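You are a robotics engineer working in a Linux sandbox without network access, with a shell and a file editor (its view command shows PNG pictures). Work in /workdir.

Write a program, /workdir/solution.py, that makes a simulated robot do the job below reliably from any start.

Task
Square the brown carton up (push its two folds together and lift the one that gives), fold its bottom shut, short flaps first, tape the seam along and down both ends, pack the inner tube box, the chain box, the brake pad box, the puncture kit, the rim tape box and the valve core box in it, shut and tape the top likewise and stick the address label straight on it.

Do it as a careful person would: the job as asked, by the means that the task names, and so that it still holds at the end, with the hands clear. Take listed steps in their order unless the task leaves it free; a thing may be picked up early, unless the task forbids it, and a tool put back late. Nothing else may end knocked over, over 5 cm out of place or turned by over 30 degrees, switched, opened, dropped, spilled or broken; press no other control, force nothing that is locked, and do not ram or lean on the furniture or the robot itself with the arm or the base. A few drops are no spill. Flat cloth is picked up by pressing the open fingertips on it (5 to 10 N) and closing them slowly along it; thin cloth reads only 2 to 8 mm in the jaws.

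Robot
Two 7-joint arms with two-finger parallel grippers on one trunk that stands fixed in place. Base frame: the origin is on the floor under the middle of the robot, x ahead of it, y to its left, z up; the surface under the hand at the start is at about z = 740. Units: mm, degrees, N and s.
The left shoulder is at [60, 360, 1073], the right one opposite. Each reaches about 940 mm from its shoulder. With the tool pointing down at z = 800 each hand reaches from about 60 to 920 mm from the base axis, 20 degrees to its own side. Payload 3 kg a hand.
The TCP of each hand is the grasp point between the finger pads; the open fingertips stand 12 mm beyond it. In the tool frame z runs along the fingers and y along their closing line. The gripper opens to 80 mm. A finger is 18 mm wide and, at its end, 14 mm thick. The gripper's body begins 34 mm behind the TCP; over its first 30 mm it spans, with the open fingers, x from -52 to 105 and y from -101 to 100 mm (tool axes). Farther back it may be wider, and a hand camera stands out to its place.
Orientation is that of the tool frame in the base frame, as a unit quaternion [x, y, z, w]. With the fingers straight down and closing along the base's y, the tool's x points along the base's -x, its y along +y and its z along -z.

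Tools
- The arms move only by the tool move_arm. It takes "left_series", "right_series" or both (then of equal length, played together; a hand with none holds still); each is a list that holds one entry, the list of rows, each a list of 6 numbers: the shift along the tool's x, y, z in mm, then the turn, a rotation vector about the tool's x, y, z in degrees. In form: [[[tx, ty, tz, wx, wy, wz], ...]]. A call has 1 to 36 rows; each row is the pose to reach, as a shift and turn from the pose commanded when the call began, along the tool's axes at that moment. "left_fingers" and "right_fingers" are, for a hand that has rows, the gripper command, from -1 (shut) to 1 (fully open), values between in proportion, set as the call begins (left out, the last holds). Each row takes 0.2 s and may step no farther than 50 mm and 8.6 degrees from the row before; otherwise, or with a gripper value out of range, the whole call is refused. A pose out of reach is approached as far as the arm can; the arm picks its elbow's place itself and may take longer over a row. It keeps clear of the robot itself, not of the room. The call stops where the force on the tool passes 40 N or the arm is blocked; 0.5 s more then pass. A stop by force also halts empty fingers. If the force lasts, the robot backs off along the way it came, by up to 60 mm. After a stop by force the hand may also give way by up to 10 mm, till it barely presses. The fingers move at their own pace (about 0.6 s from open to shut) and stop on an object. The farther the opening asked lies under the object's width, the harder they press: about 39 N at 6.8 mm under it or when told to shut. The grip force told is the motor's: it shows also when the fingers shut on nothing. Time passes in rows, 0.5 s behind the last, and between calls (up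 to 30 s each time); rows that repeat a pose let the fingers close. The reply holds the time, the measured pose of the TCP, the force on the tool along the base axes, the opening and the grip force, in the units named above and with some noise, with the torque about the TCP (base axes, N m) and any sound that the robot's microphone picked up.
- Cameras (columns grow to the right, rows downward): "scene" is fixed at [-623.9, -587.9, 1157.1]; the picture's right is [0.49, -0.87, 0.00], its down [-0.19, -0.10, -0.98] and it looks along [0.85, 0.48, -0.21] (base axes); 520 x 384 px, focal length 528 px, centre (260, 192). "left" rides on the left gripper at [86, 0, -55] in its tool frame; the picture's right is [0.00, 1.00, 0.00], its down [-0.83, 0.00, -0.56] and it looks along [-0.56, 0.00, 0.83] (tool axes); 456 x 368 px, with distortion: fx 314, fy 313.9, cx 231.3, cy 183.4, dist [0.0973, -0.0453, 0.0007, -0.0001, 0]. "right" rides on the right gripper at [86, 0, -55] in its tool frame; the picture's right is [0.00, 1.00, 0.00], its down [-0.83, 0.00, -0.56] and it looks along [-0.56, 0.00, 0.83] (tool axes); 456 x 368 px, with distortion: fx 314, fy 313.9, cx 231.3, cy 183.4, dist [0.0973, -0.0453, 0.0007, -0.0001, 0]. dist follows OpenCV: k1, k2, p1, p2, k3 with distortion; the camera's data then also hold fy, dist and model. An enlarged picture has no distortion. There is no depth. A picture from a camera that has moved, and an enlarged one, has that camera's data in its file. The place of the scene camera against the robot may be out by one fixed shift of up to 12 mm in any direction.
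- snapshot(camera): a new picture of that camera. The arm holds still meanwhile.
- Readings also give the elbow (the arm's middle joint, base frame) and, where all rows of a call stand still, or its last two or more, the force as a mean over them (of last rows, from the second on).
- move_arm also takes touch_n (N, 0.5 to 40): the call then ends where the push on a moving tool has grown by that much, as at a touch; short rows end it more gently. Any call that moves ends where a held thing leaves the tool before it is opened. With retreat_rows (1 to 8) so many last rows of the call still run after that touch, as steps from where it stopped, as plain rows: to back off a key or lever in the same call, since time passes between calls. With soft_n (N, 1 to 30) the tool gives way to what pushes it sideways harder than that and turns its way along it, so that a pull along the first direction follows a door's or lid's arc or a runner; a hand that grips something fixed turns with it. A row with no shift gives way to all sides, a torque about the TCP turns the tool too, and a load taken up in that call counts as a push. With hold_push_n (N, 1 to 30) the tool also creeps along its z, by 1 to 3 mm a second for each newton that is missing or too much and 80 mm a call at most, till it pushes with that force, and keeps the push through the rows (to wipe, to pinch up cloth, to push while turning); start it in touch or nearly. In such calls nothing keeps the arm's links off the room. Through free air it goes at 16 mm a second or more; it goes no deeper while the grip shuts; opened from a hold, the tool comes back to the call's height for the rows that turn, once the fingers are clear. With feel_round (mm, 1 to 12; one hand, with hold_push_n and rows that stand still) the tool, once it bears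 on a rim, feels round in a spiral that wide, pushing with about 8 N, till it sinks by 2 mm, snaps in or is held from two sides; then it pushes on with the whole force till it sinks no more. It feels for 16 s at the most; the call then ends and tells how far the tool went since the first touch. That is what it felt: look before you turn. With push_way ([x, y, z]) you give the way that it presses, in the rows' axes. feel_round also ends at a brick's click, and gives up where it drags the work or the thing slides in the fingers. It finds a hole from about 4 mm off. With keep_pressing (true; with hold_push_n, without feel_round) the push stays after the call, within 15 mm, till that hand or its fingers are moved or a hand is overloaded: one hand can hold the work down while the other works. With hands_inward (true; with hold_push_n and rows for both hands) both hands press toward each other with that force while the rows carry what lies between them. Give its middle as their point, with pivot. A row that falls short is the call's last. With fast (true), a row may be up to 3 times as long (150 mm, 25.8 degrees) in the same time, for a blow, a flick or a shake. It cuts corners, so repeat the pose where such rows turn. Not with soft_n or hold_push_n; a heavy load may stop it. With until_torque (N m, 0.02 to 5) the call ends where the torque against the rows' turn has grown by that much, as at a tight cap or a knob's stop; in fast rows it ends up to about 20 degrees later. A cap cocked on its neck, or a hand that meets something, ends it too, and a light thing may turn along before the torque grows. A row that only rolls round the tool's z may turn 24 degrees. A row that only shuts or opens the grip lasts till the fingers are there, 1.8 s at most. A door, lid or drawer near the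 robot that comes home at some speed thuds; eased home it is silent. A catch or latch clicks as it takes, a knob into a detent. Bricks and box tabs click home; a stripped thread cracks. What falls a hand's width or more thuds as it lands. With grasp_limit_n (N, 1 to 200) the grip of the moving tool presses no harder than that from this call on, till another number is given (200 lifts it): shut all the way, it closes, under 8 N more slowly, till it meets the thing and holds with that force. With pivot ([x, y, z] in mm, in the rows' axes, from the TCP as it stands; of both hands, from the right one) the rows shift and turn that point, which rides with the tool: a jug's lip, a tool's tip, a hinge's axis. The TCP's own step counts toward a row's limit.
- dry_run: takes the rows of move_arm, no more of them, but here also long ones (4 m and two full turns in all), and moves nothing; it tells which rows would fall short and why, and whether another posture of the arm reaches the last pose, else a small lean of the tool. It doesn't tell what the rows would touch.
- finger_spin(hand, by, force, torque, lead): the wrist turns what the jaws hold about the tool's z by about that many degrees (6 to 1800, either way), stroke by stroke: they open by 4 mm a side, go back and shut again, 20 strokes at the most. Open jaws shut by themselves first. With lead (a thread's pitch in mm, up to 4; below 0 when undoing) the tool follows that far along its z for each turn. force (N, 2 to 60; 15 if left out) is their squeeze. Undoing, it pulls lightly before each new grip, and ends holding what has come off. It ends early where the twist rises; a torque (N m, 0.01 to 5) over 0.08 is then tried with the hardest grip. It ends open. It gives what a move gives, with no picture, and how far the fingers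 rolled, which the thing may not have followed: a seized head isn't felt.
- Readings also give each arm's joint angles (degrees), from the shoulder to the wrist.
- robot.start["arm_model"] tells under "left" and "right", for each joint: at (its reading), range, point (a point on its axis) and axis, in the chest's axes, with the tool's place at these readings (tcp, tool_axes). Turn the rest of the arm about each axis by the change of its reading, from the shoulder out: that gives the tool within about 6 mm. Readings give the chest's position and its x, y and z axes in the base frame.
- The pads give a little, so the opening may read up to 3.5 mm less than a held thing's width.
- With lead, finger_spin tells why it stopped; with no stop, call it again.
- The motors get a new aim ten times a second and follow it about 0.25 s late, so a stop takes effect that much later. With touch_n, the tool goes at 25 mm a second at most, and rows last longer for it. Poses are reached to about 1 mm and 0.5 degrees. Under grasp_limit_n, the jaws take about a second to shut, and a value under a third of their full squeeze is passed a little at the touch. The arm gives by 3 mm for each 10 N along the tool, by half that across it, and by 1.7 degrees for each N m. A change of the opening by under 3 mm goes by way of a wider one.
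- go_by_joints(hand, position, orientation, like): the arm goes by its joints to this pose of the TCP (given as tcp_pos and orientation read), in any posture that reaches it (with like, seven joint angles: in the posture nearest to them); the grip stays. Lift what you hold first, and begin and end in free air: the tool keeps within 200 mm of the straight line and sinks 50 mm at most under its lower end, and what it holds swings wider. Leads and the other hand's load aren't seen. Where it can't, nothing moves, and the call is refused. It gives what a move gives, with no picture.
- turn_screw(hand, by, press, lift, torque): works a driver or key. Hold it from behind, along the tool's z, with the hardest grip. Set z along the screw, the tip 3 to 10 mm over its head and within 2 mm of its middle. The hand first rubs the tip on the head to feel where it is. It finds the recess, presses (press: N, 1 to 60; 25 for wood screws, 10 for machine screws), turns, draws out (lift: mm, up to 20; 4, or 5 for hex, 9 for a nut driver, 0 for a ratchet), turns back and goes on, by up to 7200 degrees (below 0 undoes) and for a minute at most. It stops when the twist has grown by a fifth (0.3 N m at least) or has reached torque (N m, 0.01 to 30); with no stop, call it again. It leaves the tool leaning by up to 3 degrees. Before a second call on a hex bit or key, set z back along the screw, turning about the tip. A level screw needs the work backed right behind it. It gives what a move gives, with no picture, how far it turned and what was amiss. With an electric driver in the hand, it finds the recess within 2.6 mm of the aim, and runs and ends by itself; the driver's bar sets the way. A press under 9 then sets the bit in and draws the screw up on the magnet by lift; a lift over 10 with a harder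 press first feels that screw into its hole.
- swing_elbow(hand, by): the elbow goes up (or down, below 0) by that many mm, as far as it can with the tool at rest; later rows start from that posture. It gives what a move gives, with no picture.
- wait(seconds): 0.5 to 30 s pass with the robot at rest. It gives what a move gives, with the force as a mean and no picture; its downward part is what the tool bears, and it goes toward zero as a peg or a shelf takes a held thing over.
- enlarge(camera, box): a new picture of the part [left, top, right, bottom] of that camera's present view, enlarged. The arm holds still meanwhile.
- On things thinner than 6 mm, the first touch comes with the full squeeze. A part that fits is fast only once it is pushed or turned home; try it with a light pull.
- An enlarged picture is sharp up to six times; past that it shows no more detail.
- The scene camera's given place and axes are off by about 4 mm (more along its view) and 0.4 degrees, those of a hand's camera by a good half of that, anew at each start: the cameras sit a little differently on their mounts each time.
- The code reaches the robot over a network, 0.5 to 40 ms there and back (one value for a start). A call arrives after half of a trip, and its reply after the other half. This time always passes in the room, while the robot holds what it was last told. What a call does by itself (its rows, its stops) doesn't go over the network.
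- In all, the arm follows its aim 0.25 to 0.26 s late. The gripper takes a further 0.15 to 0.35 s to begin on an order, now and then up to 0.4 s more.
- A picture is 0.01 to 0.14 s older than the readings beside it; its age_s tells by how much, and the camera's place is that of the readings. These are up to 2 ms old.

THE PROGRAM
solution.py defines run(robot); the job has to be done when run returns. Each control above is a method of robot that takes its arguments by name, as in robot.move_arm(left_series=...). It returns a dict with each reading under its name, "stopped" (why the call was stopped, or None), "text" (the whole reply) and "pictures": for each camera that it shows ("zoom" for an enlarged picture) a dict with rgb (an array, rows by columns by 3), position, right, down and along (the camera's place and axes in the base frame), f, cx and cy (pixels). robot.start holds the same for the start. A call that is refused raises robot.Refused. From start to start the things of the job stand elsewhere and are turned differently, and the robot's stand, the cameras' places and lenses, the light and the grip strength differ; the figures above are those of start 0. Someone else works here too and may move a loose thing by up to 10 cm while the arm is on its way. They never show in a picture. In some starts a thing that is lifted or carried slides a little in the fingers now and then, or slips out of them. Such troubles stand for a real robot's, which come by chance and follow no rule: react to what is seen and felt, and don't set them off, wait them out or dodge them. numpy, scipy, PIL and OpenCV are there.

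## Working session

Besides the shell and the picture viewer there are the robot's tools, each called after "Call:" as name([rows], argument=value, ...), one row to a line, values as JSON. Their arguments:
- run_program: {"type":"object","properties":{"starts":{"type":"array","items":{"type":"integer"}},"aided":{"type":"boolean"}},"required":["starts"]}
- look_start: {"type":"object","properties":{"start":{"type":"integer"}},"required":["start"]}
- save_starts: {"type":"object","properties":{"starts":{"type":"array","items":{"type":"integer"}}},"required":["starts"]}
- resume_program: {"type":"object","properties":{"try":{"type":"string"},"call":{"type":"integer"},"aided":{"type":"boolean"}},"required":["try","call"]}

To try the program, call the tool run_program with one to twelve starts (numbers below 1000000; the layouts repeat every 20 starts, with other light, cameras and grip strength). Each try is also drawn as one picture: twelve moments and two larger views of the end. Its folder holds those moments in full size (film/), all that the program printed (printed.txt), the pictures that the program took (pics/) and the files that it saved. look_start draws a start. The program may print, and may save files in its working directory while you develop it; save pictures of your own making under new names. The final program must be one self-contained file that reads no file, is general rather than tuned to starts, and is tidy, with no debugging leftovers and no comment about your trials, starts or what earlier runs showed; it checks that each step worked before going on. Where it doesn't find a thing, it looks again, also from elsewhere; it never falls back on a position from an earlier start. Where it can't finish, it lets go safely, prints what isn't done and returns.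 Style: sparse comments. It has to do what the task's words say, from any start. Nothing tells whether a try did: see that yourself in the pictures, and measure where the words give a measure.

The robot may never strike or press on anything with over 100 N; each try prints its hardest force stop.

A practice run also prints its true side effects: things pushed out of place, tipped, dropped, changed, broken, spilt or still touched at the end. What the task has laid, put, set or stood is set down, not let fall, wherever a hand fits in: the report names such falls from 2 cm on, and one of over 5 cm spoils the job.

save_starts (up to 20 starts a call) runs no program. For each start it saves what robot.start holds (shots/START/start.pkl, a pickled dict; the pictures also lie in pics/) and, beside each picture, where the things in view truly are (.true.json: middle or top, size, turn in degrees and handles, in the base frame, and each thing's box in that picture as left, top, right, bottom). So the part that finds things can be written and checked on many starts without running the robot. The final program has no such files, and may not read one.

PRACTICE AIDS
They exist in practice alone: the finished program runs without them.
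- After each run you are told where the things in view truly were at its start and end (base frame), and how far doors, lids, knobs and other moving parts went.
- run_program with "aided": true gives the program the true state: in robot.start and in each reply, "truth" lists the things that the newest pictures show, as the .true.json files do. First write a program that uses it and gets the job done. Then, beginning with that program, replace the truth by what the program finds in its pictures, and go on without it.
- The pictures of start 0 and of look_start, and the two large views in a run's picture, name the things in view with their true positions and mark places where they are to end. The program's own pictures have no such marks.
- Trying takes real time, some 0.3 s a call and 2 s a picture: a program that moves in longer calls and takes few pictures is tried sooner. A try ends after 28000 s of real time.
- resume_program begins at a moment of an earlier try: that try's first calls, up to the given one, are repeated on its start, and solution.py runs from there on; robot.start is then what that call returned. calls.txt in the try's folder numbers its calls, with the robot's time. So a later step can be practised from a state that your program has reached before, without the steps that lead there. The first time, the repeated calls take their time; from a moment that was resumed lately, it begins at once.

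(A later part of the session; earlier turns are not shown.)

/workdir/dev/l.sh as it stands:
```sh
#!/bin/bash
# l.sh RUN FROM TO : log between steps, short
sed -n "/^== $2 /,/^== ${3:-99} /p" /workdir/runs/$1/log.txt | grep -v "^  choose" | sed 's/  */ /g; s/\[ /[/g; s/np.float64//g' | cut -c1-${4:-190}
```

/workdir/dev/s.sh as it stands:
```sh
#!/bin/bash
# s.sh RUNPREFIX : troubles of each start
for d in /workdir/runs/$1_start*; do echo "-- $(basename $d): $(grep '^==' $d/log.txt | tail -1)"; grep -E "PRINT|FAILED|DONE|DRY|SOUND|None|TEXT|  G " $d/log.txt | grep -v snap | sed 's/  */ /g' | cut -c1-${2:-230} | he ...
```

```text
truly, at the start (base frame, mm): brown carton middle [425.0, 29.0, 742.0], turned -78.0 degrees; inner tube box middle [499.0, 229.0, 761.0], turned -161.0 degrees; brown carton inside top [381.0, 19.0, 818.0], turned -78.0 degrees; chain box middle [469.0, 378.0, 754.0], turned 1.0 degrees; brake pad box middle [693.0, 265.0, 755.0], turned 96.0 degrees; puncture kit middle [678.0, -1.0, 751.0], turned -36.0 degrees; rim tape box middle [673.0, 110.0, 752.0], turned 51.0 degrees; valve core box middle [617.0, 313.0, 752.0], turned 108.0 degrees; address label middle [402.0, -470.0, 815.0], turned -79.0 degrees; brown carton back wall middle [456.0, -118.0, 751.0], turned to 178.0 degrees (shut 90.0, open 0.0); brown carton back top flap middle [543.0, -99.0, 751.0], turned to 0.0 degrees (shut 90.0, open 0.0); red tape gun middle [473.0, -293.0, 769.0], turned 4.0 degrees; sprocket spacer middle [603.0, 455.0, 755.0], turned -90.0 degrees; brown carton back bottom flap middle [369.0, -136.0, 751.0], turned to 0.0 degrees (shut 90.0, open 0.0); sprocket spacer middle [678.0, 455.0, 755.0], turned -90.0 degrees; twelve-tooth sprocket middle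 [613.0, 540.0, 756.0], turned -90.0 degrees
truly, at the end (base frame, mm): brown carton middle [491.0, 38.0, 792.0], turned -162.0 degrees; address label middle [470.0, 69.0, 845.0], turned -70.0 degrees; brown carton back top flap middle [455.0, 147.0, 843.0], turned to 90.2 degrees (shut 90.0, open 0.0); brown carton front top flap middle [479.0, 74.0, 843.0], turned to 90.2 degrees (shut 90.0, open 0.0); brown carton right top flap middle [397.0, 88.0, 839.0], turned to 89.9 degrees (shut 90.0, open 0.0); brown carton left top flap middle [538.0, 133.0, 839.0], turned to 89.9 degrees (shut 90.0, open 0.0); brown carton back wall middle [444.0, 184.0, 792.0], turned to 90.3 degrees (shut 90.0, open 0.0); brown carton right wall middle [361.0, 77.0, 792.0], turned to 89.7 degrees (shut 90.0, open 0.0); brown carton left wall middle [574.0, 145.0, 792.0], turned to 89.7 degrees (shut 90.0, open 0.0); red tape gun middle [474.0, -297.0, 769.0], turned 0.0 degrees; sprocket spacer middle [603.0, 455.0, 755.0], turned -90.0 degrees; sprocket spacer middle [678.0, 455.0, 755.0], turned -90.0 degrees
truly, parts that move: brown carton back wall turns from 90 (shut) to 0 (open) degrees: 178 at the start, 45.5 to 178 on the way, 90.3 at the end; brown carton back top flap turns from 90 (shut) to 0 (open) degrees: 0 at the start, -118.1 to 90.3 on the way, 90.2 at the end; brown carton back bottom flap turns from 90 (shut) to 0 (open) degrees: 0 at the start, 0 to 90.2 on the way, 90 at the end; brown carton right top flap turns from 90 (shut) to 0 (open) degrees: -0 at the start, -120.8 to 129.1 on the way, 89.9 at the end; brown carton right wall turns from 90 (shut) to 0 (open) degrees: 2 at the start, 2 to 89.8 on the way, 89.7 at the end; brown carton left top flap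 turns from 90 (shut) to 0 (open) degrees: 0 at the start, -132.6 to 134.3 on the way, 89.9 at the end; brown carton front top flap turns from 90 (shut) to 0 (open) degrees: 0 at the start, -116.5 to 90.3 on the way, 90.2 at the end; brown carton left wall turns from 90 (shut) to 0 (open) degrees: 2 at the start, 2 to 134.5 on the way, 89.7 at the end
stick the label on: stopped in row 1 (left hand): the force on the tool passed its limit at 40 N (the readings are from after the stop); the commanded pose is now the measured one
stick the label on: the address label is not to be seen
stick the label on: the address label is not to be seen
stick the label on: the address label is not to be seen
stick the label on: the address label is not to be seen

start 76: the program ran to its end; ended at 230 s after 156 calls; force stops 1, the hardest at 40 N; side effects: none; picture: runs/080_start76/film.png
truly, at the start (base frame, mm): inner tube box middle [579.0, 225.0, 761.0], turned 163.0 degrees; brown carton inside top [570.0, 20.0, 818.0], turned -92.0 degrees; chain box middle [540.0, 366.0, 754.0], turned -18.0 degrees; brake pad box middle [724.0, 203.0, 755.0], turned -64.0 degrees; puncture kit middle [638.0, 343.0, 751.0], turned 93.0 degrees; rim tape box middle [803.0, 113.0, 752.0], turned -85.0 degrees; valve core box middle [830.0, 219.0, 752.0], turned 37.0 degrees; address label middle [647.0, -467.0, 815.0], turned -96.0 degrees; brown carton back bottom flap middle [520.0, -128.0, 751.0], turned to 0.0 degrees (shut 90.0, open 0.0); brown carton back wall middle [609.0, -132.0, 751.0], turned to 178.0 degrees (shut 90.0, open 0.0); brown carton right bottom flap middle [522.0, -163.0, 744.0], turned to -0.0 degrees (shut 90.0, open 0.0); brown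 carton back top flap middle [697.0, -135.0, 751.0], turned to 0.0 degrees (shut 90.0, open 0.0); brown carton front bottom flap middle [526.0, 22.0, 742.0], turned to 0.0 degrees (shut 90.0, open 0.0); red tape gun middle [664.0, -303.0, 769.0], turned -5.0 degrees; brown carton left bottom flap middle [531.0, 57.0, 748.0], turned to 0.0 degrees (shut 90.0, open 0.0); sprocket spacer middle [753.0, 455.0, 755.0], turned -90.0 degrees
truly, at the end (base frame, mm): brown carton middle [546.0, 56.0, 873.0], turned -164.0 degrees; inner tube box middle [579.0, 225.0, 761.0], turned 163.0 degrees; chain box middle [540.0, 366.0, 754.0], turned -18.0 degrees; brake pad box middle [724.0, 203.0, 755.0], turned -64.0 degrees; puncture kit middle [638.0, 343.0, 751.0], turned 93.0 degrees; rim tape box middle [803.0, 113.0, 752.0], turned -85.0 degrees; valve core box middle [830.0, 219.0, 752.0], turned 37.0 degrees; address label middle [647.0, -467.0, 815.0], turned -96.0 degrees; brown carton back bottom flap middle [586.0, -37.0, 987.0], turned to 38.2 degrees (shut 90.0, open 0.0); brown carton front bottom flap middle [556.0, 57.0, 955.0], turned to 43.0 degrees (shut 90.0, open 0.0); brown carton back wall middle [591.0, -84.0, 917.0], turned to 90.3 degrees (shut 90.0, open 0.0); brown carton right bottom flap middle [499.0, -19.0, 951.0], turned to 86.0 degrees (shut 90.0, open 0.0); brown carton left bottom flap middle [640.0, 22.0, 933.0], turned to 86.8 degrees (shut 90.0, open 0.0); brown carton right wall middle [462.0, -44.0, 909.0], turned to 89.7 degrees (shut 90.0, open 0.0); brown carton back top flap middle [588.0, -112.0, 833.0], turned to -1.4 degrees (shut 90.0, open 0.0); brown carton left wall middle [675.0, 17.0, 882.0], turned to 89.7 degrees (shut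 90.0, open 0.0)
truly, parts that move: brown carton back bottom flap turns from 90 (shut) to 0 (open) degrees: 0 at the start, 0 to 87.7 on the way, 38.2 at the end; brown carton back wall turns from 90 (shut) to 0 (open) degrees: 178 at the start, 46 to 178 on the way, 90.3 at the end; brown carton right bottom flap turns from 90 (shut) to 0 (open) degrees: -0 at the start, -0 to 158.5 on the way, 86 at the end; brown carton back top flap turns from 90 (shut) to 0 (open) degrees: 0 at the start, -1.4 to 0.1 on the way, -1.4 at the end; brown carton front bottom flap turns from 90 (shut) to 0 (open) degrees: 0 at the start, 0 to 87 on the way, 43 at the end; brown carton left bottom flap turns from 90 (shut) to 0 (open) degrees: 0 at the start, 0 to 163.5 on the way, 86.8 at the end; brown carton right wall turns from 90 (shut) to 0 (open) degrees: 2 at the start, 2 to 92.4 on the way, 89.7 at the end; brown carton left wall turns from 90 (shut) to 0 (open) degrees: 2 at the start, 2 to 134 on the way, 89.7 at the end
tape the bottom: stopped in row 22 (right hand): the held thing left the tool; the commanded pose is now the measured one
tape the bottom: stopped in row 3 (right hand): the force on the tool passed its limit at 40 N (the readings are from after the stop); the commanded pose is now the measured one
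tape the bottom: the carton is not to be seen
tape the bottom: the carton is not to be seen
tape the bottom: the carton is not to be seen

start 77: the program ran to its end; ended at 822 s after 492 calls; force stops 0; side effects: address label is still touched; picture: runs/080_start77/film.png
truly, at the start (base frame, mm): brown carton middle [494.0, 114.0, 742.0], turned -94.0 degrees; inner tube box middle [506.0, 411.0, 761.0], turned 74.0 degrees; brown carton inside top [449.0, 117.0, 818.0], turned -94.0 degrees; chain box middle [378.0, 412.0, 754.0], turned -131.0 degrees; brake pad box middle [405.0, 294.0, 755.0], turned -66.0 degrees; puncture kit middle [636.0, 324.0, 751.0], turned 147.0 degrees; rim tape box middle [701.0, 116.0, 752.0], turned -53.0 degrees; valve core box middle [729.0, 320.0, 752.0], turned -17.0 degrees; address label middle [509.0, -414.0, 815.0], turned -75.0 degrees; brown carton back top flap middle [573.0, -41.0, 751.0], turned to 0.0 degrees (shut 90.0, open 0.0); sprocket spacer middle [603.0, 505.0, 755.0], turned -90.0 degrees; brown carton right top flap middle [567.0, -76.0, 744.0], turned to -0.0 degrees (shut 90.0, open 0.0); brown carton back wall middle [484.0, -36.0, 751.0], turned to 178.0 degrees (shut 90.0, open 0.0); brown carton right wall middle [482.0, -71.0, 744.0], turned to 2.0 degrees (shut 90.0, open 0.0); red tape gun middle [539.0, -227.0, 769.0], turned 7.0 degrees; sprocket spacer middle [678.0, 505.0, 755.0], turned -90.0 degrees
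truly, at the end (base frame, mm): brown carton middle [522.0, 38.0, 792.0], turned -162.0 degrees; address label middle [494.0, -26.0, 1075.0], turned 131.0 degrees; brown carton back top flap middle [481.0, 146.0, 843.0], turned to 90.1 degrees (shut 90.0, open 0.0); brown carton front top flap middle [511.0, 74.0, 843.0], turned to 90.3 degrees (shut 90.0, open 0.0); brown carton left top flap middle [567.0, 131.0, 839.0], turned to 90.0 degrees (shut 90.0, open 0.0); brown carton right top flap middle [425.0, 89.0, 839.0], turned to 90.0 degrees (shut 90.0, open 0.0); brown carton back wall middle [470.0, 182.0, 792.0], turned to 92.5 degrees (shut 90.0, open 0.0); brown carton left wall middle [603.0, 144.0, 792.0], turned to 87.5 degrees (shut 90.0, open 0.0); brown carton right wall middle [389.0, 76.0, 792.0], turned to 87.5 degrees (shut 90.0, open 0.0); red tape gun middle [544.0, -232.0, 769.0], turned 5.0 degrees; brown carton front bottom flap middle [511.0, 74.0, 742.0], turned to 90.0 degrees (shut 90.0, open 0.0); sprocket spacer middle [603.0, 505.0, 755.0], turned -90.0 degrees
truly, parts that move: brown carton back top flap turns from 90 (shut) to 0 (open) degrees: 0 at the start, -118.3 to 90.3 on the way, 90.1 at the end; brown carton right top flap turns from 90 (shut) to 0 (open) degrees: -0 at the start, -124.3 to 129.7 on the way, 90 at the end; brown carton back wall turns from 90 (shut) to 0 (open) degrees: 178 at the start, 46 to 178 on the way, 92.5 at the end; brown carton right wall turns from 90 (shut) to 0 (open) degrees: 2 at the start, 2 to 134 on the way, 87.5 at the end; brown carton left bottom flap turns from 90 (shut) to 0 (open) degrees: 0 at the start, 0 to 164 on the way, 89.7 at the end; brown carton left wall turns from 90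 (shut) to 0 (open) degrees: 2 at the start, 2 to 134 on the way, 87.5 at the end; brown carton front bottom flap turns from 90 (shut) to 0 (open) degrees: 0 at the start, 0 to 90.3 on the way, 90 at the end; brown carton left top flap turns from 90 (shut) to 0 (open) degrees: 0 at the start, -126.7 to 136 on the way, 90 at the end
pack the chain box: stopped in row 8 (left hand): the held thing left the tool; the commanded pose is now the measured one
pack the chain box: the fingers do not get round the chain box
press the label down: the label is not to be seen on the carton
press the label down: the label is not to be seen on the carton
press the label down: the label is not to be seen on the carton
press the label down: the label is not to be seen on the carton
press the label down: the label is not to be seen on the carton

start 78: the program ran to its end; ended at 793 s after 464 calls; force stops 0; side effects: none; picture: runs/080_start78/film.png
truly, at the start (base frame, mm): brown carton middle [606.0, 203.0, 742.0], turned -79.0 degrees; inner tube box middle [784.0, 270.0, 761.0], turned -107.0 degrees; brown carton inside top [562.0, 195.0, 818.0], turned -79.0 degrees; chain box middle [499.0, 507.0, 754.0], turned -104.0 degrees; brake pad box middle [577.0, 379.0, 755.0], turned 142.0 degrees; puncture kit middle [727.0, 404.0, 751.0], turned -47.0 degrees; rim tape box middle [829.0, 399.0, 752.0], turned -122.0 degrees; valve core box middle [726.0, 484.0, 752.0], turned -177.0 degrees; address label middle [505.0, -300.0, 815.0], turned -91.0 degrees; brown carton back wall middle [634.0, 56.0, 751.0], turned to 178.0 degrees (shut 90.0, open 0.0); red tape gun middle [632.0, -141.0, 769.0], turned 1.0 degrees; brown carton back top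 flap middle [722.0, 73.0, 751.0], turned to 0.0 degrees (shut 90.0, open 0.0); brown carton back bottom flap middle [547.0, 39.0, 751.0], turned to 0.0 degrees (shut 90.0, open 0.0); brown carton front top flap middle [693.0, 220.0, 742.0], turned to 0.0 degrees (shut 90.0, open 0.0); brown carton front bottom flap middle [519.0, 186.0, 742.0], turned to 0.0 degrees (shut 90.0, open 0.0); brown carton left wall middle [599.0, 237.0, 748.0], turned to 2.0 degrees (shut 90.0, open 0.0)
truly, at the end (base frame, mm): brown carton middle [542.0, 56.0, 792.0], turned -163.0 degrees; address label middle [532.0, 100.0, 845.0], turned -73.0 degrees; brown carton front top flap middle [530.0, 93.0, 843.0], turned to 90.2 degrees (shut 90.0, open 0.0); brown carton back top flap middle [506.0, 166.0, 843.0], turned to 90.1 degrees (shut 90.0, open 0.0); brown carton right top flap middle [448.0, 108.0, 839.0], turned to 89.8 degrees (shut 90.0, open 0.0); brown carton left top flap middle [589.0, 151.0, 839.0], turned to 89.8 degrees (shut 90.0, open 0.0); brown carton back wall middle [495.0, 203.0, 792.0], turned to 90.4 degrees (shut 90.0, open 0.0); brown carton right wall middle [411.0, 96.0, 792.0], turned to 89.6 degrees (shut 90.0, open 0.0); brown carton left wall middle [625.0, 163.0, 792.0], turned to 89.6 degrees (shut 90.0, open 0.0); red tape gun middle [633.0, -141.0, 769.0], turned -1.0 degrees; brown carton back bottom flap middle [506.0, 166.0, 742.0], turned to 90.0 degrees (shut 90.0, open 0.0); label feeder middle [531.0, -300.0, 777.0], turned -91.0 degrees
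truly, parts that move: brown carton back wall turns from 90 (shut) to 0 (open) degrees: 178 at the start, 45.5 to 178 on the way, 90.4 at the end; brown carton back top flap turns from 90 (shut) to 0 (open) degrees: 0 at the start, -120.6 to 90.3 on the way, 90.1 at the end; brown carton back bottom flap turns from 90 (shut) to 0 (open) degrees: 0 at the start, 0 to 90.3 on the way, 90 at the end; brown carton front top flap turns from 90 (shut) to 0 (open) degrees: 0 at the start, -115.4 to 90.5 on the way, 90.2 at the end; brown carton front bottom flap turns from 90 (shut) to 0 (open) degrees: 0 at the start, 0 to 90.3 on the way, 90 at the end; brown carton left wall turns from 90 (shut) to 0 (open) degrees: 2 at the start, 2 to 134.5 on the way, 89.6 at the end; brown carton left bottom flap turns from 90 (shut) to 0 (open) degrees: 0 at the start, 0 to 163.9 on the way, 89.7 at the end; brown carton left top flap turns from 90 (shut) to 0 (open) degrees: 0 at the start, -122.6 to 135.6 on the way, 89.8 at the end

start 79: the program ran to its end; ended at 774 s after 453 calls; force stops 0; side effects: none; picture: runs/080_start79/film.png
truly, at the start (base frame, mm): brown carton middle [468.0, -6.0, 742.0], turned -74.0 degrees; inner tube box middle [367.0, 181.0, 761.0], turned -21.0 degrees; brown carton inside top [425.0, -18.0, 818.0], turned -74.0 degrees; chain box middle [392.0, 328.0, 754.0], turned -167.0 degrees; brake pad box middle [490.0, 229.0, 755.0], turned -118.0 degrees; puncture kit middle [651.0, 139.0, 751.0], turned 78.0 degrees; rim tape box middle [646.0, 29.0, 752.0], turned 59.0 degrees; valve core box middle [618.0, 270.0, 752.0], turned -134.0 degrees; address label middle [500.0, -518.0, 815.0], turned -85.0 degrees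; sprocket spacer middle [603.0, 405.0, 755.0], turned -90.0 degrees; sprocket spacer middle [678.0, 405.0, 755.0], turned -90.0 degrees; brown carton back top flap middle [594.0, -126.0, 751.0], turned to 0.0 degrees (shut 90.0, open 0.0); leaflet middle [864.0, -90.0, 873.0], turned -97.0 degrees; brown carton left top flap middle [540.0, 51.0, 748.0], turned to 0.0 degrees (shut 90.0, open 0.0); sprocket spacer middle [753.0, 405.0, 755.0], turned -90.0 degrees; spacer rest middle [678.0, 448.0, 747.0], turned -90.0 degrees
truly, at the end (base frame, mm): brown carton middle [537.0, -48.0, 792.0], turned -163.0 degrees; address label middle [531.0, -1.0, 845.0], turned -71.0 degrees; brown carton front top flap middle [525.0, -11.0, 843.0], turned to 90.2 degrees (shut 90.0, open 0.0); brown carton back top flap middle [500.0, 62.0, 843.0], turned to 90.1 degrees (shut 90.0, open 0.0); brown carton right top flap middle [442.0, 4.0, 839.0], turned to 89.9 degrees (shut 90.0, open 0.0); brown carton left top flap middle [583.0, 47.0, 839.0], turned to 89.9 degrees (shut 90.0, open 0.0); brown carton back wall middle [489.0, 98.0, 792.0], turned to 90.9 degrees (shut 90.0, open 0.0); brown carton right wall middle [406.0, -8.0, 792.0], turned to 89.1 degrees (shut 90.0, open 0.0); brown carton left wall middle [619.0, 59.0, 792.0], turned to 89.1 degrees (shut 90.0, open 0.0); red tape gun middle [511.0, -329.0, 769.0], turned -9.0 degrees; sprocket spacer middle [603.0, 405.0, 755.0], turned -90.0 degrees; sprocket spacer middle [678.0, 405.0, 755.0], turned -90.0 degrees; leaflet middle [864.0, -90.0, 873.0], turned -97.0 degrees
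truly, parts that move: brown carton back top flap turns from 90 (shut) to 0 (open) degrees: 0 at the start, -118.9 to 90.3 on the way, 90.1 at the end; brown carton left top flap turns from 90 (shut) to 0 (open) degrees: 0 at the start, -127 to 136 on the way, 89.9 at the end; brown carton back bottom flap turns from 90 (shut) to 0 (open) degrees: 0 at the start, 0 to 90.3 on the way, 90 at the end; brown carton back wall turns from 90 (shut) to 0 (open) degrees: 178 at the start, 46.6 to 178 on the way, 90.9 at the end; brown carton front top flap turns from 90 (shut) to 0 (open) degrees: 0 at the start, -113.2 to 90.5 on the way, 90.2 at the end; brown carton left wall turns from 90 (shut) to 0 (open) degrees: 2 at the start, 2 to 133.4 on the way, 89.1 at the end; brown carton left bottom flap turns from 90 (shut) to 0 (open) degrees: 0 at the start, 0 to 164.8 on the way, 89.7 at the end; brown carton front bottom flap turns from 90 (shut) to 0 (open) degrees: 0 at the start, 0 to 90.3 on the way, 90 at the end

start 80: the program ran to its end; ended at 772 s after 444 calls; force stops 0; side effects: none; picture: runs/080_start80/film.png
truly, at the start (base frame, mm): brown carton middle [389.0, 147.0, 742.0], turned -82.0 degrees; inner tube box middle [421.0, 313.0, 761.0], turned 8.0 degrees; brown carton inside top [345.0, 141.0, 818.0], turned -82.0 degrees; chain box middle [358.0, 434.0, 754.0], turned 53.0 degrees; brake pad box middle [566.0, 285.0, 755.0], turned 120.0 degrees; puncture kit middle [524.0, 440.0, 751.0], turned -152.0 degrees; rim tape box middle [671.0, 271.0, 752.0], turned 128.0 degrees; valve core box middle [679.0, 371.0, 752.0], turned 153.0 degrees; address label middle [441.0, -360.0, 815.0], turned -85.0 degrees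; brown carton back top flap middle [499.0, 12.0, 751.0], turned to 0.0 degrees (shut 90.0, open 0.0); red tape gun middle [495.0, -196.0, 769.0], turned -3.0 degrees; brown carton back wall middle [411.0, -1.0, 751.0], turned to 178.0 degrees (shut 90.0, open 0.0); brown carton front top flap middle [477.0, 160.0, 742.0], turned to 0.0 degrees (shut 90.0, open 0.0); sprocket spacer middle [603.0, 555.0, 755.0], turned -90.0 degrees; leaflet middle [885.0, 174.0, 873.0], turned -104.0 degrees; brown carton left top flap middle [468.0, 195.0, 748.0], turned to 0.0 degrees (shut 90.0, open 0.0)
truly, at the end (base frame, mm): brown carton middle [512.0, 106.0, 792.0], turned -164.0 degrees; address label middle [501.0, 148.0, 845.0], turned -74.0 degrees; brown carton back top flap middle [475.0, 216.0, 843.0], turned to 90.2 degrees (shut 90.0, open 0.0); brown carton front top flap middle [501.0, 143.0, 843.0], turned to 90.2 degrees (shut 90.0, open 0.0); brown carton left top flap middle [559.0, 199.0, 839.0], turned to 89.9 degrees (shut 90.0, open 0.0); brown carton right top flap middle [417.0, 160.0, 839.0], turned to 89.9 degrees (shut 90.0, open 0.0); brown carton back wall middle [465.0, 253.0, 792.0], turned to 91.8 degrees (shut 90.0, open 0.0); brown carton left wall middle [596.0, 211.0, 792.0], turned to 88.2 degrees (shut 90.0, open 0.0); brown carton right wall middle [381.0, 148.0, 792.0], turned to 88.2 degrees (shut 90.0, open 0.0); brown carton back bottom flap middle [475.0, 216.0, 742.0], turned to 90.0 degrees (shut 90.0, open 0.0); red tape gun middle [490.0, -199.0, 769.0], turned -7.0 degrees; sprocket spacer middle [603.0, 555.0, 755.0], turned -90.0 degrees
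truly, parts that move: brown carton back top flap turns from 90 (shut) to 0 (open) degrees: 0 at the start, -119.5 to 90.3 on the way, 90.2 at the end; brown carton back wall turns from 90 (shut) to 0 (open) degrees: 178 at the start, 45.8 to 178 on the way, 91.8 at the end; brown carton front top flap turns from 90 (shut) to 0 (open) degrees: 0 at the start, -117 to 90.4 on the way, 90.2 at the end; brown carton left top flap turns from 90 (shut) to 0 (open) degrees: 0 at the start, -128.7 to 140.3 on the way, 89.9 at the end; brown carton left wall turns from 90 (shut) to 0 (open) degrees: 2 at the start, 2 to 134.2 on the way, 88.2 at the end; brown carton left bottom flap turns from 90 (shut) to 0 (open) degrees: 0 at the start, 0 to 161.1 on the way, 89.7 at the end; brown carton right top flap turns from 90 (shut) to 0 (open) degrees: -0 at the start, -119.3 to 128.5 on the way, 89.9 at the end; brown carton right wall turns from 90 (shut) to 0 (open) degrees: 2 at the start, 2 to 89.2 on the way, 88.2 at the end
```

```bash
cd /workdir; dev/s.sh 080 200 16
```

```text
-- 080_start67: == 21 press the label down (call 413, 728s)
 G droop 1.0 90 grip 41.0 [ 59.7 -4.4 -19.6]
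 G droop -0.2 88 grip 41.2 [ 60.1 -4.9 -20.9]
DONE 428 754.4
-- 080_start68: == 21 press the label down (call 416, 740s)
 G droop -0.2 88 grip 31.3 [ 59. -1.3 -19.4]
 G droop 0.1 89 grip 31.0 [ 57.7 -1.9 -17.3]
DONE 431 767.6
-- 080_start70: == 11 pack the valve core box (call 244, 417s)
 G droop 3.0 93 grip 20.4 [ 52.7 -0.6 -10.5]
PRINT pack the valve core box: stopped in row 8 (left hand): the held thing left the tool; the commanded pose is now the measured one
PRINT pack the valve core box: the fingers do not get round the valve core box
PRINT pack the valve core box: the fingers do not get round the valve core box
PRINT pack the valve core box: the fingers do not get round the valve core box
PRINT pack the valve core box: the fingers do not get round the valve core box
FAILED Failed('the fingers do not get round the valve core box') [('attempt', 1918), ('attempt', 1912), ('pack', 1823), ('reach', 1377)]
-- 080_start72: == 7 turn it upright (call 226, 363s)
PRINT tape the bottom: the left hand fell short of a pose
 G droop 1.0 90 grip 38.4 [ 55.6 1.4 -12.8]
PRINT tape the bottom: the tape does not run along the seam and down both ends
 237 find_carton None C[496.0, -122.0, 913.0] y-73.0 t111 bbf=90 bw=89.4 fbf=90.3 lbf=90 lw=90.6 rbf=90 rw=90.6 1.1s
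 240 find_carton None C[496.0, -122.0, 913.0] y-73.0 t111 bbf=90 bw=89.4 fbf=90.3 lbf=90 lw=90.6 rbf=90 rw=90.6 1.1s
 244 find_carton None C[496.0, -122.0, 913.0] y-73.0 t111 bbf=90 bw=89.4 fbf=90.3 lbf=90 lw=90.6 rbf=90 rw=90.6 1.2s
PRINT turn it upright: the carton is not to be seen
 249 find_carton None C[496.0, -122.0, 913.0] y-73.0 t111 bbf=90 bw=89.4 fbf=90.3 lbf=90 lw=90.6 rbf=90 rw=90.6 1.1s
 252 find_carton None C[496.0, -122.0, 913.0] y-73.0 t111 bbf=90 bw=89.4 fbf=90.3 lbf=90 lw=90.6 rbf=90 rw=90.6 1.1s
 255 find_carton None C[496.0, -122.0, 913.0] y-73.0 t111 bbf=90 bw=89.4 fbf=90.3 lbf=90 lw=90.6 rbf=90 rw=90.6 1.1s
PRINT turn it upright: the carton is not to be seen
 260 find_carton None C[496.0, -122.0, 913.0] y-73.0 t111 bbf=90 bw=89.4 fbf=90.3 lbf=90 lw=90.6 rbf=90 rw=90.6 1.0s
 263 find_carton None C[496.0, -122.0, 913.0] y-73.0 t111 bbf=90 bw=89.4 fbf=90.3 lbf=90 lw=90.6 rbf=90 rw=90.6 0.8s
 266 find_carton None C[496.0, -122.0, 913.0] y-73.0 t111 bbf=90 bw=89.4 fbf=90.3 lbf=90 lw=90.6 rbf=90 rw=90.6 0.8s
PRINT turn it upright: the carton is not to be seen
 271 find_carton None C[496.0, -122.0, 913.0] y-73.0 t111 bbf=90 bw=89.4 fbf=90.3 lbf=90 lw=90.6 rbf=90 rw=90.6 1.2s
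-- 080_start73: == 21 press the label down (call 421, 755s)
 G droop 1.8 90 grip 28.6 [ 53.1 0.7 -11.1]
 G droop 1.2 90 grip 29.1 [ 55.6 0.4 -14.3]
DONE 437 783.4
-- 080_start74: == 21 press the label down (call 448, 801s)
 G droop 1.2 90 grip 25.9 [ 60.4 -2.4 -21. ]
 218 find_box puncture kit None 0.1s
 G droop 1.2 90 grip 26.1 [ 60.6 -3.3 -21.2]
DONE 463 826.1
-- 080_start75: == 20 stick the label on (call 407, 719s)
 G droop -0.0 90 grip 30.7 [ 59.5 -0. -19.4]
 G droop -0.0 90 grip 31.4 [ 59.1 0.2 -19.1]
PRINT stick the label on: stopped in row 1 (left hand): the force on the tool passed its limit at 40 N (the readings are from after the stop); the commanded pose is now the measured one
 432 find_label None 0.1s
 434 find_label None 0.1s
PRINT stick the label on: the address label is not to be seen
 441 find_label None 0.1s
 443 find_label None 0.0s
PRINT stick the label on: the address label is not to be seen
 450 find_label None 0.1s
 452 find_label None 0.0s
PRINT stick the label on: the address label is not to be seen
 459 find_label None 0.1s
 461 find_label None 0.1s
PRINT stick the label on: the address label is not to be seen
FAILED Failed('the address label is not to be seen') [('attempt', 1918), ('attempt', 1912), ('stick_label', 1861), ('take_label', 1835), ('seek', 1157)]
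-- 080_start76: == 6 tape the bottom (call 82, 141s)
PRINT tape the bottom: stopped in row 22 (right hand): the held thing left the tool; the commanded pose is now the measured one
PRINT tape the bottom: stopped in row 3 (right hand): the force on the tool passed its limit at 40 N (the readings are from after the stop); the commanded pose is now the measured one
 114 find_carton None C[546.0, 56.0, 873.0] y-164.0 t73 bbf=38.2 btf=-1.4 bw=90.3 fbf=43 lbf=86.8 rbf=86 rw=89.7 1.1s
 117 find_carton None C[546.0, 56.0, 873.0] y-164.0 t73 bbf=38.2 bw=90.3 fbf=43 lbf=86.8 lw=89.7 rbf=86 rw=89.7 1.3s
 120 find_carton None C[546.0, 56.0, 873.0] y-164.0 t73 bbf=38.2 btf=-1.4 bw=90.3 fbf=43 lbf=86.8 rbf=86 rw=89.7 1.1s
PRINT tape the bottom: the carton is not to be seen
 125 find_carton None C[546.0, 56.0, 873.0] y-164.0 t73 bbf=38.2 btf=-1.4 bw=90.3 fbf=43 lbf=86.8 rbf=86 rw=89.7 0.8s
 128 find_carton None C[546.0, 56.0, 873.0] y-164.0 t73 bbf=38.2 bw=90.3 fbf=43 lbf=86.8 lw=89.7 rbf=86 rw=89.7 0.8s
 131 find_carton None C[546.0, 56.0, 873.0] y-164.0 t73 bbf=38.2 btf=-1.4 bw=90.3 fbf=43 lbf=86.8 rbf=86 rw=89.7 1.1s
PRINT tape the bottom: the carton is not to be seen
 136 find_carton None C[546.0, 56.0, 873.0] y-164.0 t73 bbf=38.2 btf=-1.4 bw=90.3 fbf=43 lbf=86.8 rbf=86 rw=89.7 1.2s
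 139 find_carton None C[546.0, 56.0, 873.0] y-164.0 t73 bbf=38.2 bw=90.3 fbf=43 lbf=86.8 lw=89.7 rbf=86 rw=89.7 1.2s
 142 find_carton None C[546.0, 56.0, 873.0] y-164.0 t73 bbf=38.2 btf=-1.4 bw=90.3 fbf=43 lbf=86.8 rbf=86 rw=89.7 1.0s
PRINT tape the bottom: the carton is not to be seen
 147 find_carton None C[546.0, 56.0, 873.0] y-164.0 t73 bbf=38.2 btf=-1.4 bw=90.3 fbf=43 lbf=86.8 rbf=86 rw=89.7 0.9s
 150 find_carton None C[546.0, 56.0, 873.0] y-164.0 t73 bbf=38.2 bw=90.3 fbf=43 lbf=86.8 lw=89.7 rbf=86 rw=89.7 1.2s
-- 080_start77: == 21 press the label down (call 448, 793s)
 G droop -0.1 89 grip 41.0 [ 57.9 -0.8 -16.5]
PRINT pack the chain box: stopped in row 8 (left hand): the held thing left the tool; the commanded pose is now the measured one
PRINT pack the chain box: the fingers do not get round the chain box
 G droop 0.6 90 grip 40.7 [ 58.1 -0.6 -16.5]
 452 find_label None 0.1s
PRINT press the label down: the label is not to be seen on the carton
 460 find_label None 0.1s
PRINT press the label down: the label is not to be seen on the carton
 468 find_label None 0.1s
PRINT press the label down: the label is not to be seen on the carton
 476 find_label None 0.1s
PRINT press the label down: the label is not to be seen on the carton
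 484 find_label None 0.1s
PRINT press the label down: the label is not to be seen on the carton
FAILED Failed('the label is not to be seen on the carton') [('attempt', 1918), ('attempt', 1912), ('rub_label', 1875)]
-- 080_start78: == 21 press the label down (call 445, 765s)
 10 find_box rim tape box None 0.3s
 20 find_box rim tape box None 0.4s
 G droop 0.3 90 grip 37.9 [ 59.1 0.4 -19.2]
 G droop 1.1 90 grip 38.1 [ 57.4 -0. -16.6]
DONE 461 791.9
-- 080_start79: == 21 press the label down (call 435, 748s)
 G droop 0.7 90 grip 23.8 [ 62.4 0.8 -23. ]
 G droop 0.4 90 grip 24.5 [ 62.2 0.3 -23.2]
DONE 450 773.3
-- 080_start80: == 21 press the label down (call 426, 744s)
 G droop 0.6 90 grip 33.9 [ 59.8 -1.7 -17.8]
 269 find_box chain box None 0.1s
 G droop 0.9 90 grip 34.0 [ 60.1 -1.6 -18.7]
DONE 441 770.9
```

```bash
cd /workdir; dev/l.sh 080_start70 11 12 210 | sed 's/ r \[.*stopped/ stopped/' | sed -n 7,36p; ls runs/080_start70/*box.png | tail -12
```

```text
 250 move 424s l [571 444 808] F[0.2 -0.2 -0.5] g52 
 251 move 426s l [571 443 764] F[0.2 -0.5 0. ] g52 
 252 move 428s l [571 444 763] F[-0.1 -0.9 0.1] g33 
 253 move 430s l [558 380 960] F[0.4 -2.3 0.9] g0 [35, 10, -41, 125, 16, 62, 28] stopped in row 8 (left hand): the held thing left the tool;
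PRINT pack the valve core box: stopped in row 8 (left hand): the held thing left the tool; the commanded pose is now the measured one
 254 move 431s r [429 -398 1097] F[0.4 0.8 0.1] g80 
 255 move 432s l [563 387 983] F[-0.5 -0.4 0.4] g0 
 256 move 437s l [500 147 1107] F[0.1 -0.3 0.3] g80 [55, -14, -28, 127, -6, 64, -60] r [500 -183 1106] F[0.7 0.9 -0.1] g80 [20, -15, 1, 130, 2, 64, -70] 
 257 go_b 438s l [501 147 1106] F[-0.4 -0.2 0.1] g80 [24, -12, 1, 127, 2, 64, -66] 
 259 find_carton [500.2 -17.6 86.2 -1.9 -69.1 -61.6 -60.2 -51.3] err [4.7 -1.0] 0.2 | C[576.0, -18.0, 792.0] y-94.0 t90 btf=-61 ftf=-58.7 ltf=-66.3 lw=87.6 rtf=-63.4 rw=87.6 0.4s
 260 move 442s r [430 -401 1080] F[-0.2 -0.3 -0.3] g80 [-5, -32, -2, 148, -1, 64, -6] 
 261 move 447s l [569 391 959] F[-0.3 0.3 -0.4] g50 [5, 9, -13, 123, 16, 63, 34] 
 262 move 448s l [568 390 914] F[0. 0.2 -0.2] g50 
 263 find_box valve core box [625.3 466.2 23.2 50. 34. 24. ] err [1.3 5.2] 4.2 0.2s
 264 move 450s l [639 472 959] F[-0.6 0.5 -0.9] g50 
 265 move 451s l [639 474 914] F[0.6 0.4 0. ] g50 
 266 find_box valve core box [626.4 463.5 19.6 50. 34. 24. ] err [2.4 2.5] 0.6 0.2s
 267 move 453s l [645 470 808] F[0.4 0.3 0.4] g52 
 268 move 455s l [643 468 771] F[-0.6 0.3 1.4] g52 [-1, 43, -11, 100, 12, 56, 1] stopped in row 6 (left hand): the force on the tool changed 
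PRINT pack the valve core box: the fingers do not get round the valve core box
 269 move 456s r [431 -400 1100] F[0.6 0.1 -0.2] g80 
 270 move 459s l [648 472 983] F[0.9 0.3 0.2] g52 [0, 24, -13, 96, 7, 78, 4] 
 271 move 463s l [500 147 1111] F[-0.5 -0.2 0.3] g80 [18, -12, 7, 126, 4, 65, -67] r [499 -183 1107] F[0.3 0.2 -0.2] g80 [21, -15, 0, 130, 2, 64, -70] 
 273 find_carton [499.9 -17.6 86.1 -1.9 -69.2 -61.6 -59.9 -51. ] err [4.8 -0.8] 0.1 | C[576.0, -18.0, 792.0] y-94.0 t90 btf=-61 ftf=-58.7 ltf=-66.3 lw=87.6 rtf=-63.4 rw=87.6 0.5s
 274 move 467s r [431 -399 1080] F[0.2 -0.2 -0.2] g80 [-4, -32, -2, 148, -1, 63, -5] 
 275 move 471s l [642 468 956] F[-0.6 -0.3 0.4] g50 [-1, 25, -12, 99, 8, 74, 4] 
 276 move 472s l [642 469 911] F[-0.6 0.2 0.2] g50 
 277 find_box valve core box [626.8 463.5 19.8 50. 34. 24. ] err [2.8 2.5] 0.8 0.1s
 278 move 473s l [642 469 913] F[0.2 0.3 0.2] g50 
 279 find_box valve core box [626.5 463.6 19.1 50. 34. 24. ] err [2.5 2.6] 0.1 0.2s
runs/080_start70/v234_box.png
runs/080_start70/v236_box.png
runs/080_start70/v247_box.png
runs/080_start70/v249_box.png
runs/080_start70/v263_box.png
runs/080_start70/v266_box.png
runs/080_start70/v277_box.png
runs/080_start70/v279_box.png
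runs/080_start70/v290_box.png
runs/080_start70/v292_box.png
runs/080_start70/v303_box.png
runs/080_start70/v305_box.png
```

```bash
cd /workdir; cat > tmp/cat.py <<'E'
import sys,cv2,numpy as np
# cat.py per_row files...
n=int(sys.argv[1]); ims=[cv2.imread(f) for f in sys.argv[2:]]
h=max(i.shape[0] for i in ims); ims=[np.pad(i,((0,h-i.shape[0]),(0,0),(0,0))) for i in ims]
rows=[np.hstack(ims[k:k+n]) for k in range(0,len(ims),n)]; w=max(r.shape[1] for r in rows)
cv2.imwrite('/workdir/tmp/m.png',np.vstack([np.pad(r,((0,0),(0,w-r.shape[1]),(0,0))) for r in rows]))
E
ls runs/080_start77/*box.png | tail -8; python3 tmp/cat.py 3 runs/080_start70/v263_box.png runs/080_start70/v266_box.png $(ls runs/080_start77/*box.png | tail -3 | head -1); dev/l.sh 080_start77 14 15 170 | sed 's/ r \[.*stopped/ stopped/' | grep -E "find_box|stopped"
```

```text
runs/080_start77/v257_box.png
runs/080_start77/v259_box.png
runs/080_start77/v270_box.png
runs/080_start77/v272_box.png
runs/080_start77/v285_box.png
runs/080_start77/v288_box.png
runs/080_start77/v299_box.png
runs/080_start77/v302_box.png
 270 find_box chain box [379.5 412.7 48.8 95. 55. 28. ] err [1.5 0.7] -0.2 0.1s
 272 find_box chain box [379.4 412.5 48.9 95. 55. 28. ] err [1.4 0.5] -0.1 0.1s
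 276 move 482s l [396 354 968] F[1. -1.7 0.4] g0 [3, -21, 0, 156, -6, 59, 49] stopped in row 8 (left ha
PRINT pack the chain box: stopped in row 8 (left hand): the held thing left the tool; the commanded pose is now the measured one
 285 find_box chain box [378.4 418.1 56. 95. 55. 28. ] err [0.4 1.1] -0.0 0.2s
 288 find_box chain box [379.2 417. 55.4 95. 55. 28. ] err [1.2 0. ] -0.6 0.2s
 290 move 504s l [383 414 793] F[-0.9 -1. 3. ] g73 [-3, 9, -6, 159, -14, 26, 61] stopped in row 4 (left 
 299 find_box chain box [379.2 359.3 55.6 95. 55. 28. ] err [1.2 -0.7] -0.4 0.2s
 302 find_box chain box [379. 359.7 55.3 95. 55. 28. ] err [1. -0.3] -0.7 0.2s
 308 move 538s l [471 -22 818] F[0.7 -0.9 -2.6] g58 [29, 28, 13, 122, -7, 34, 41] stopped in row 14 (le
```

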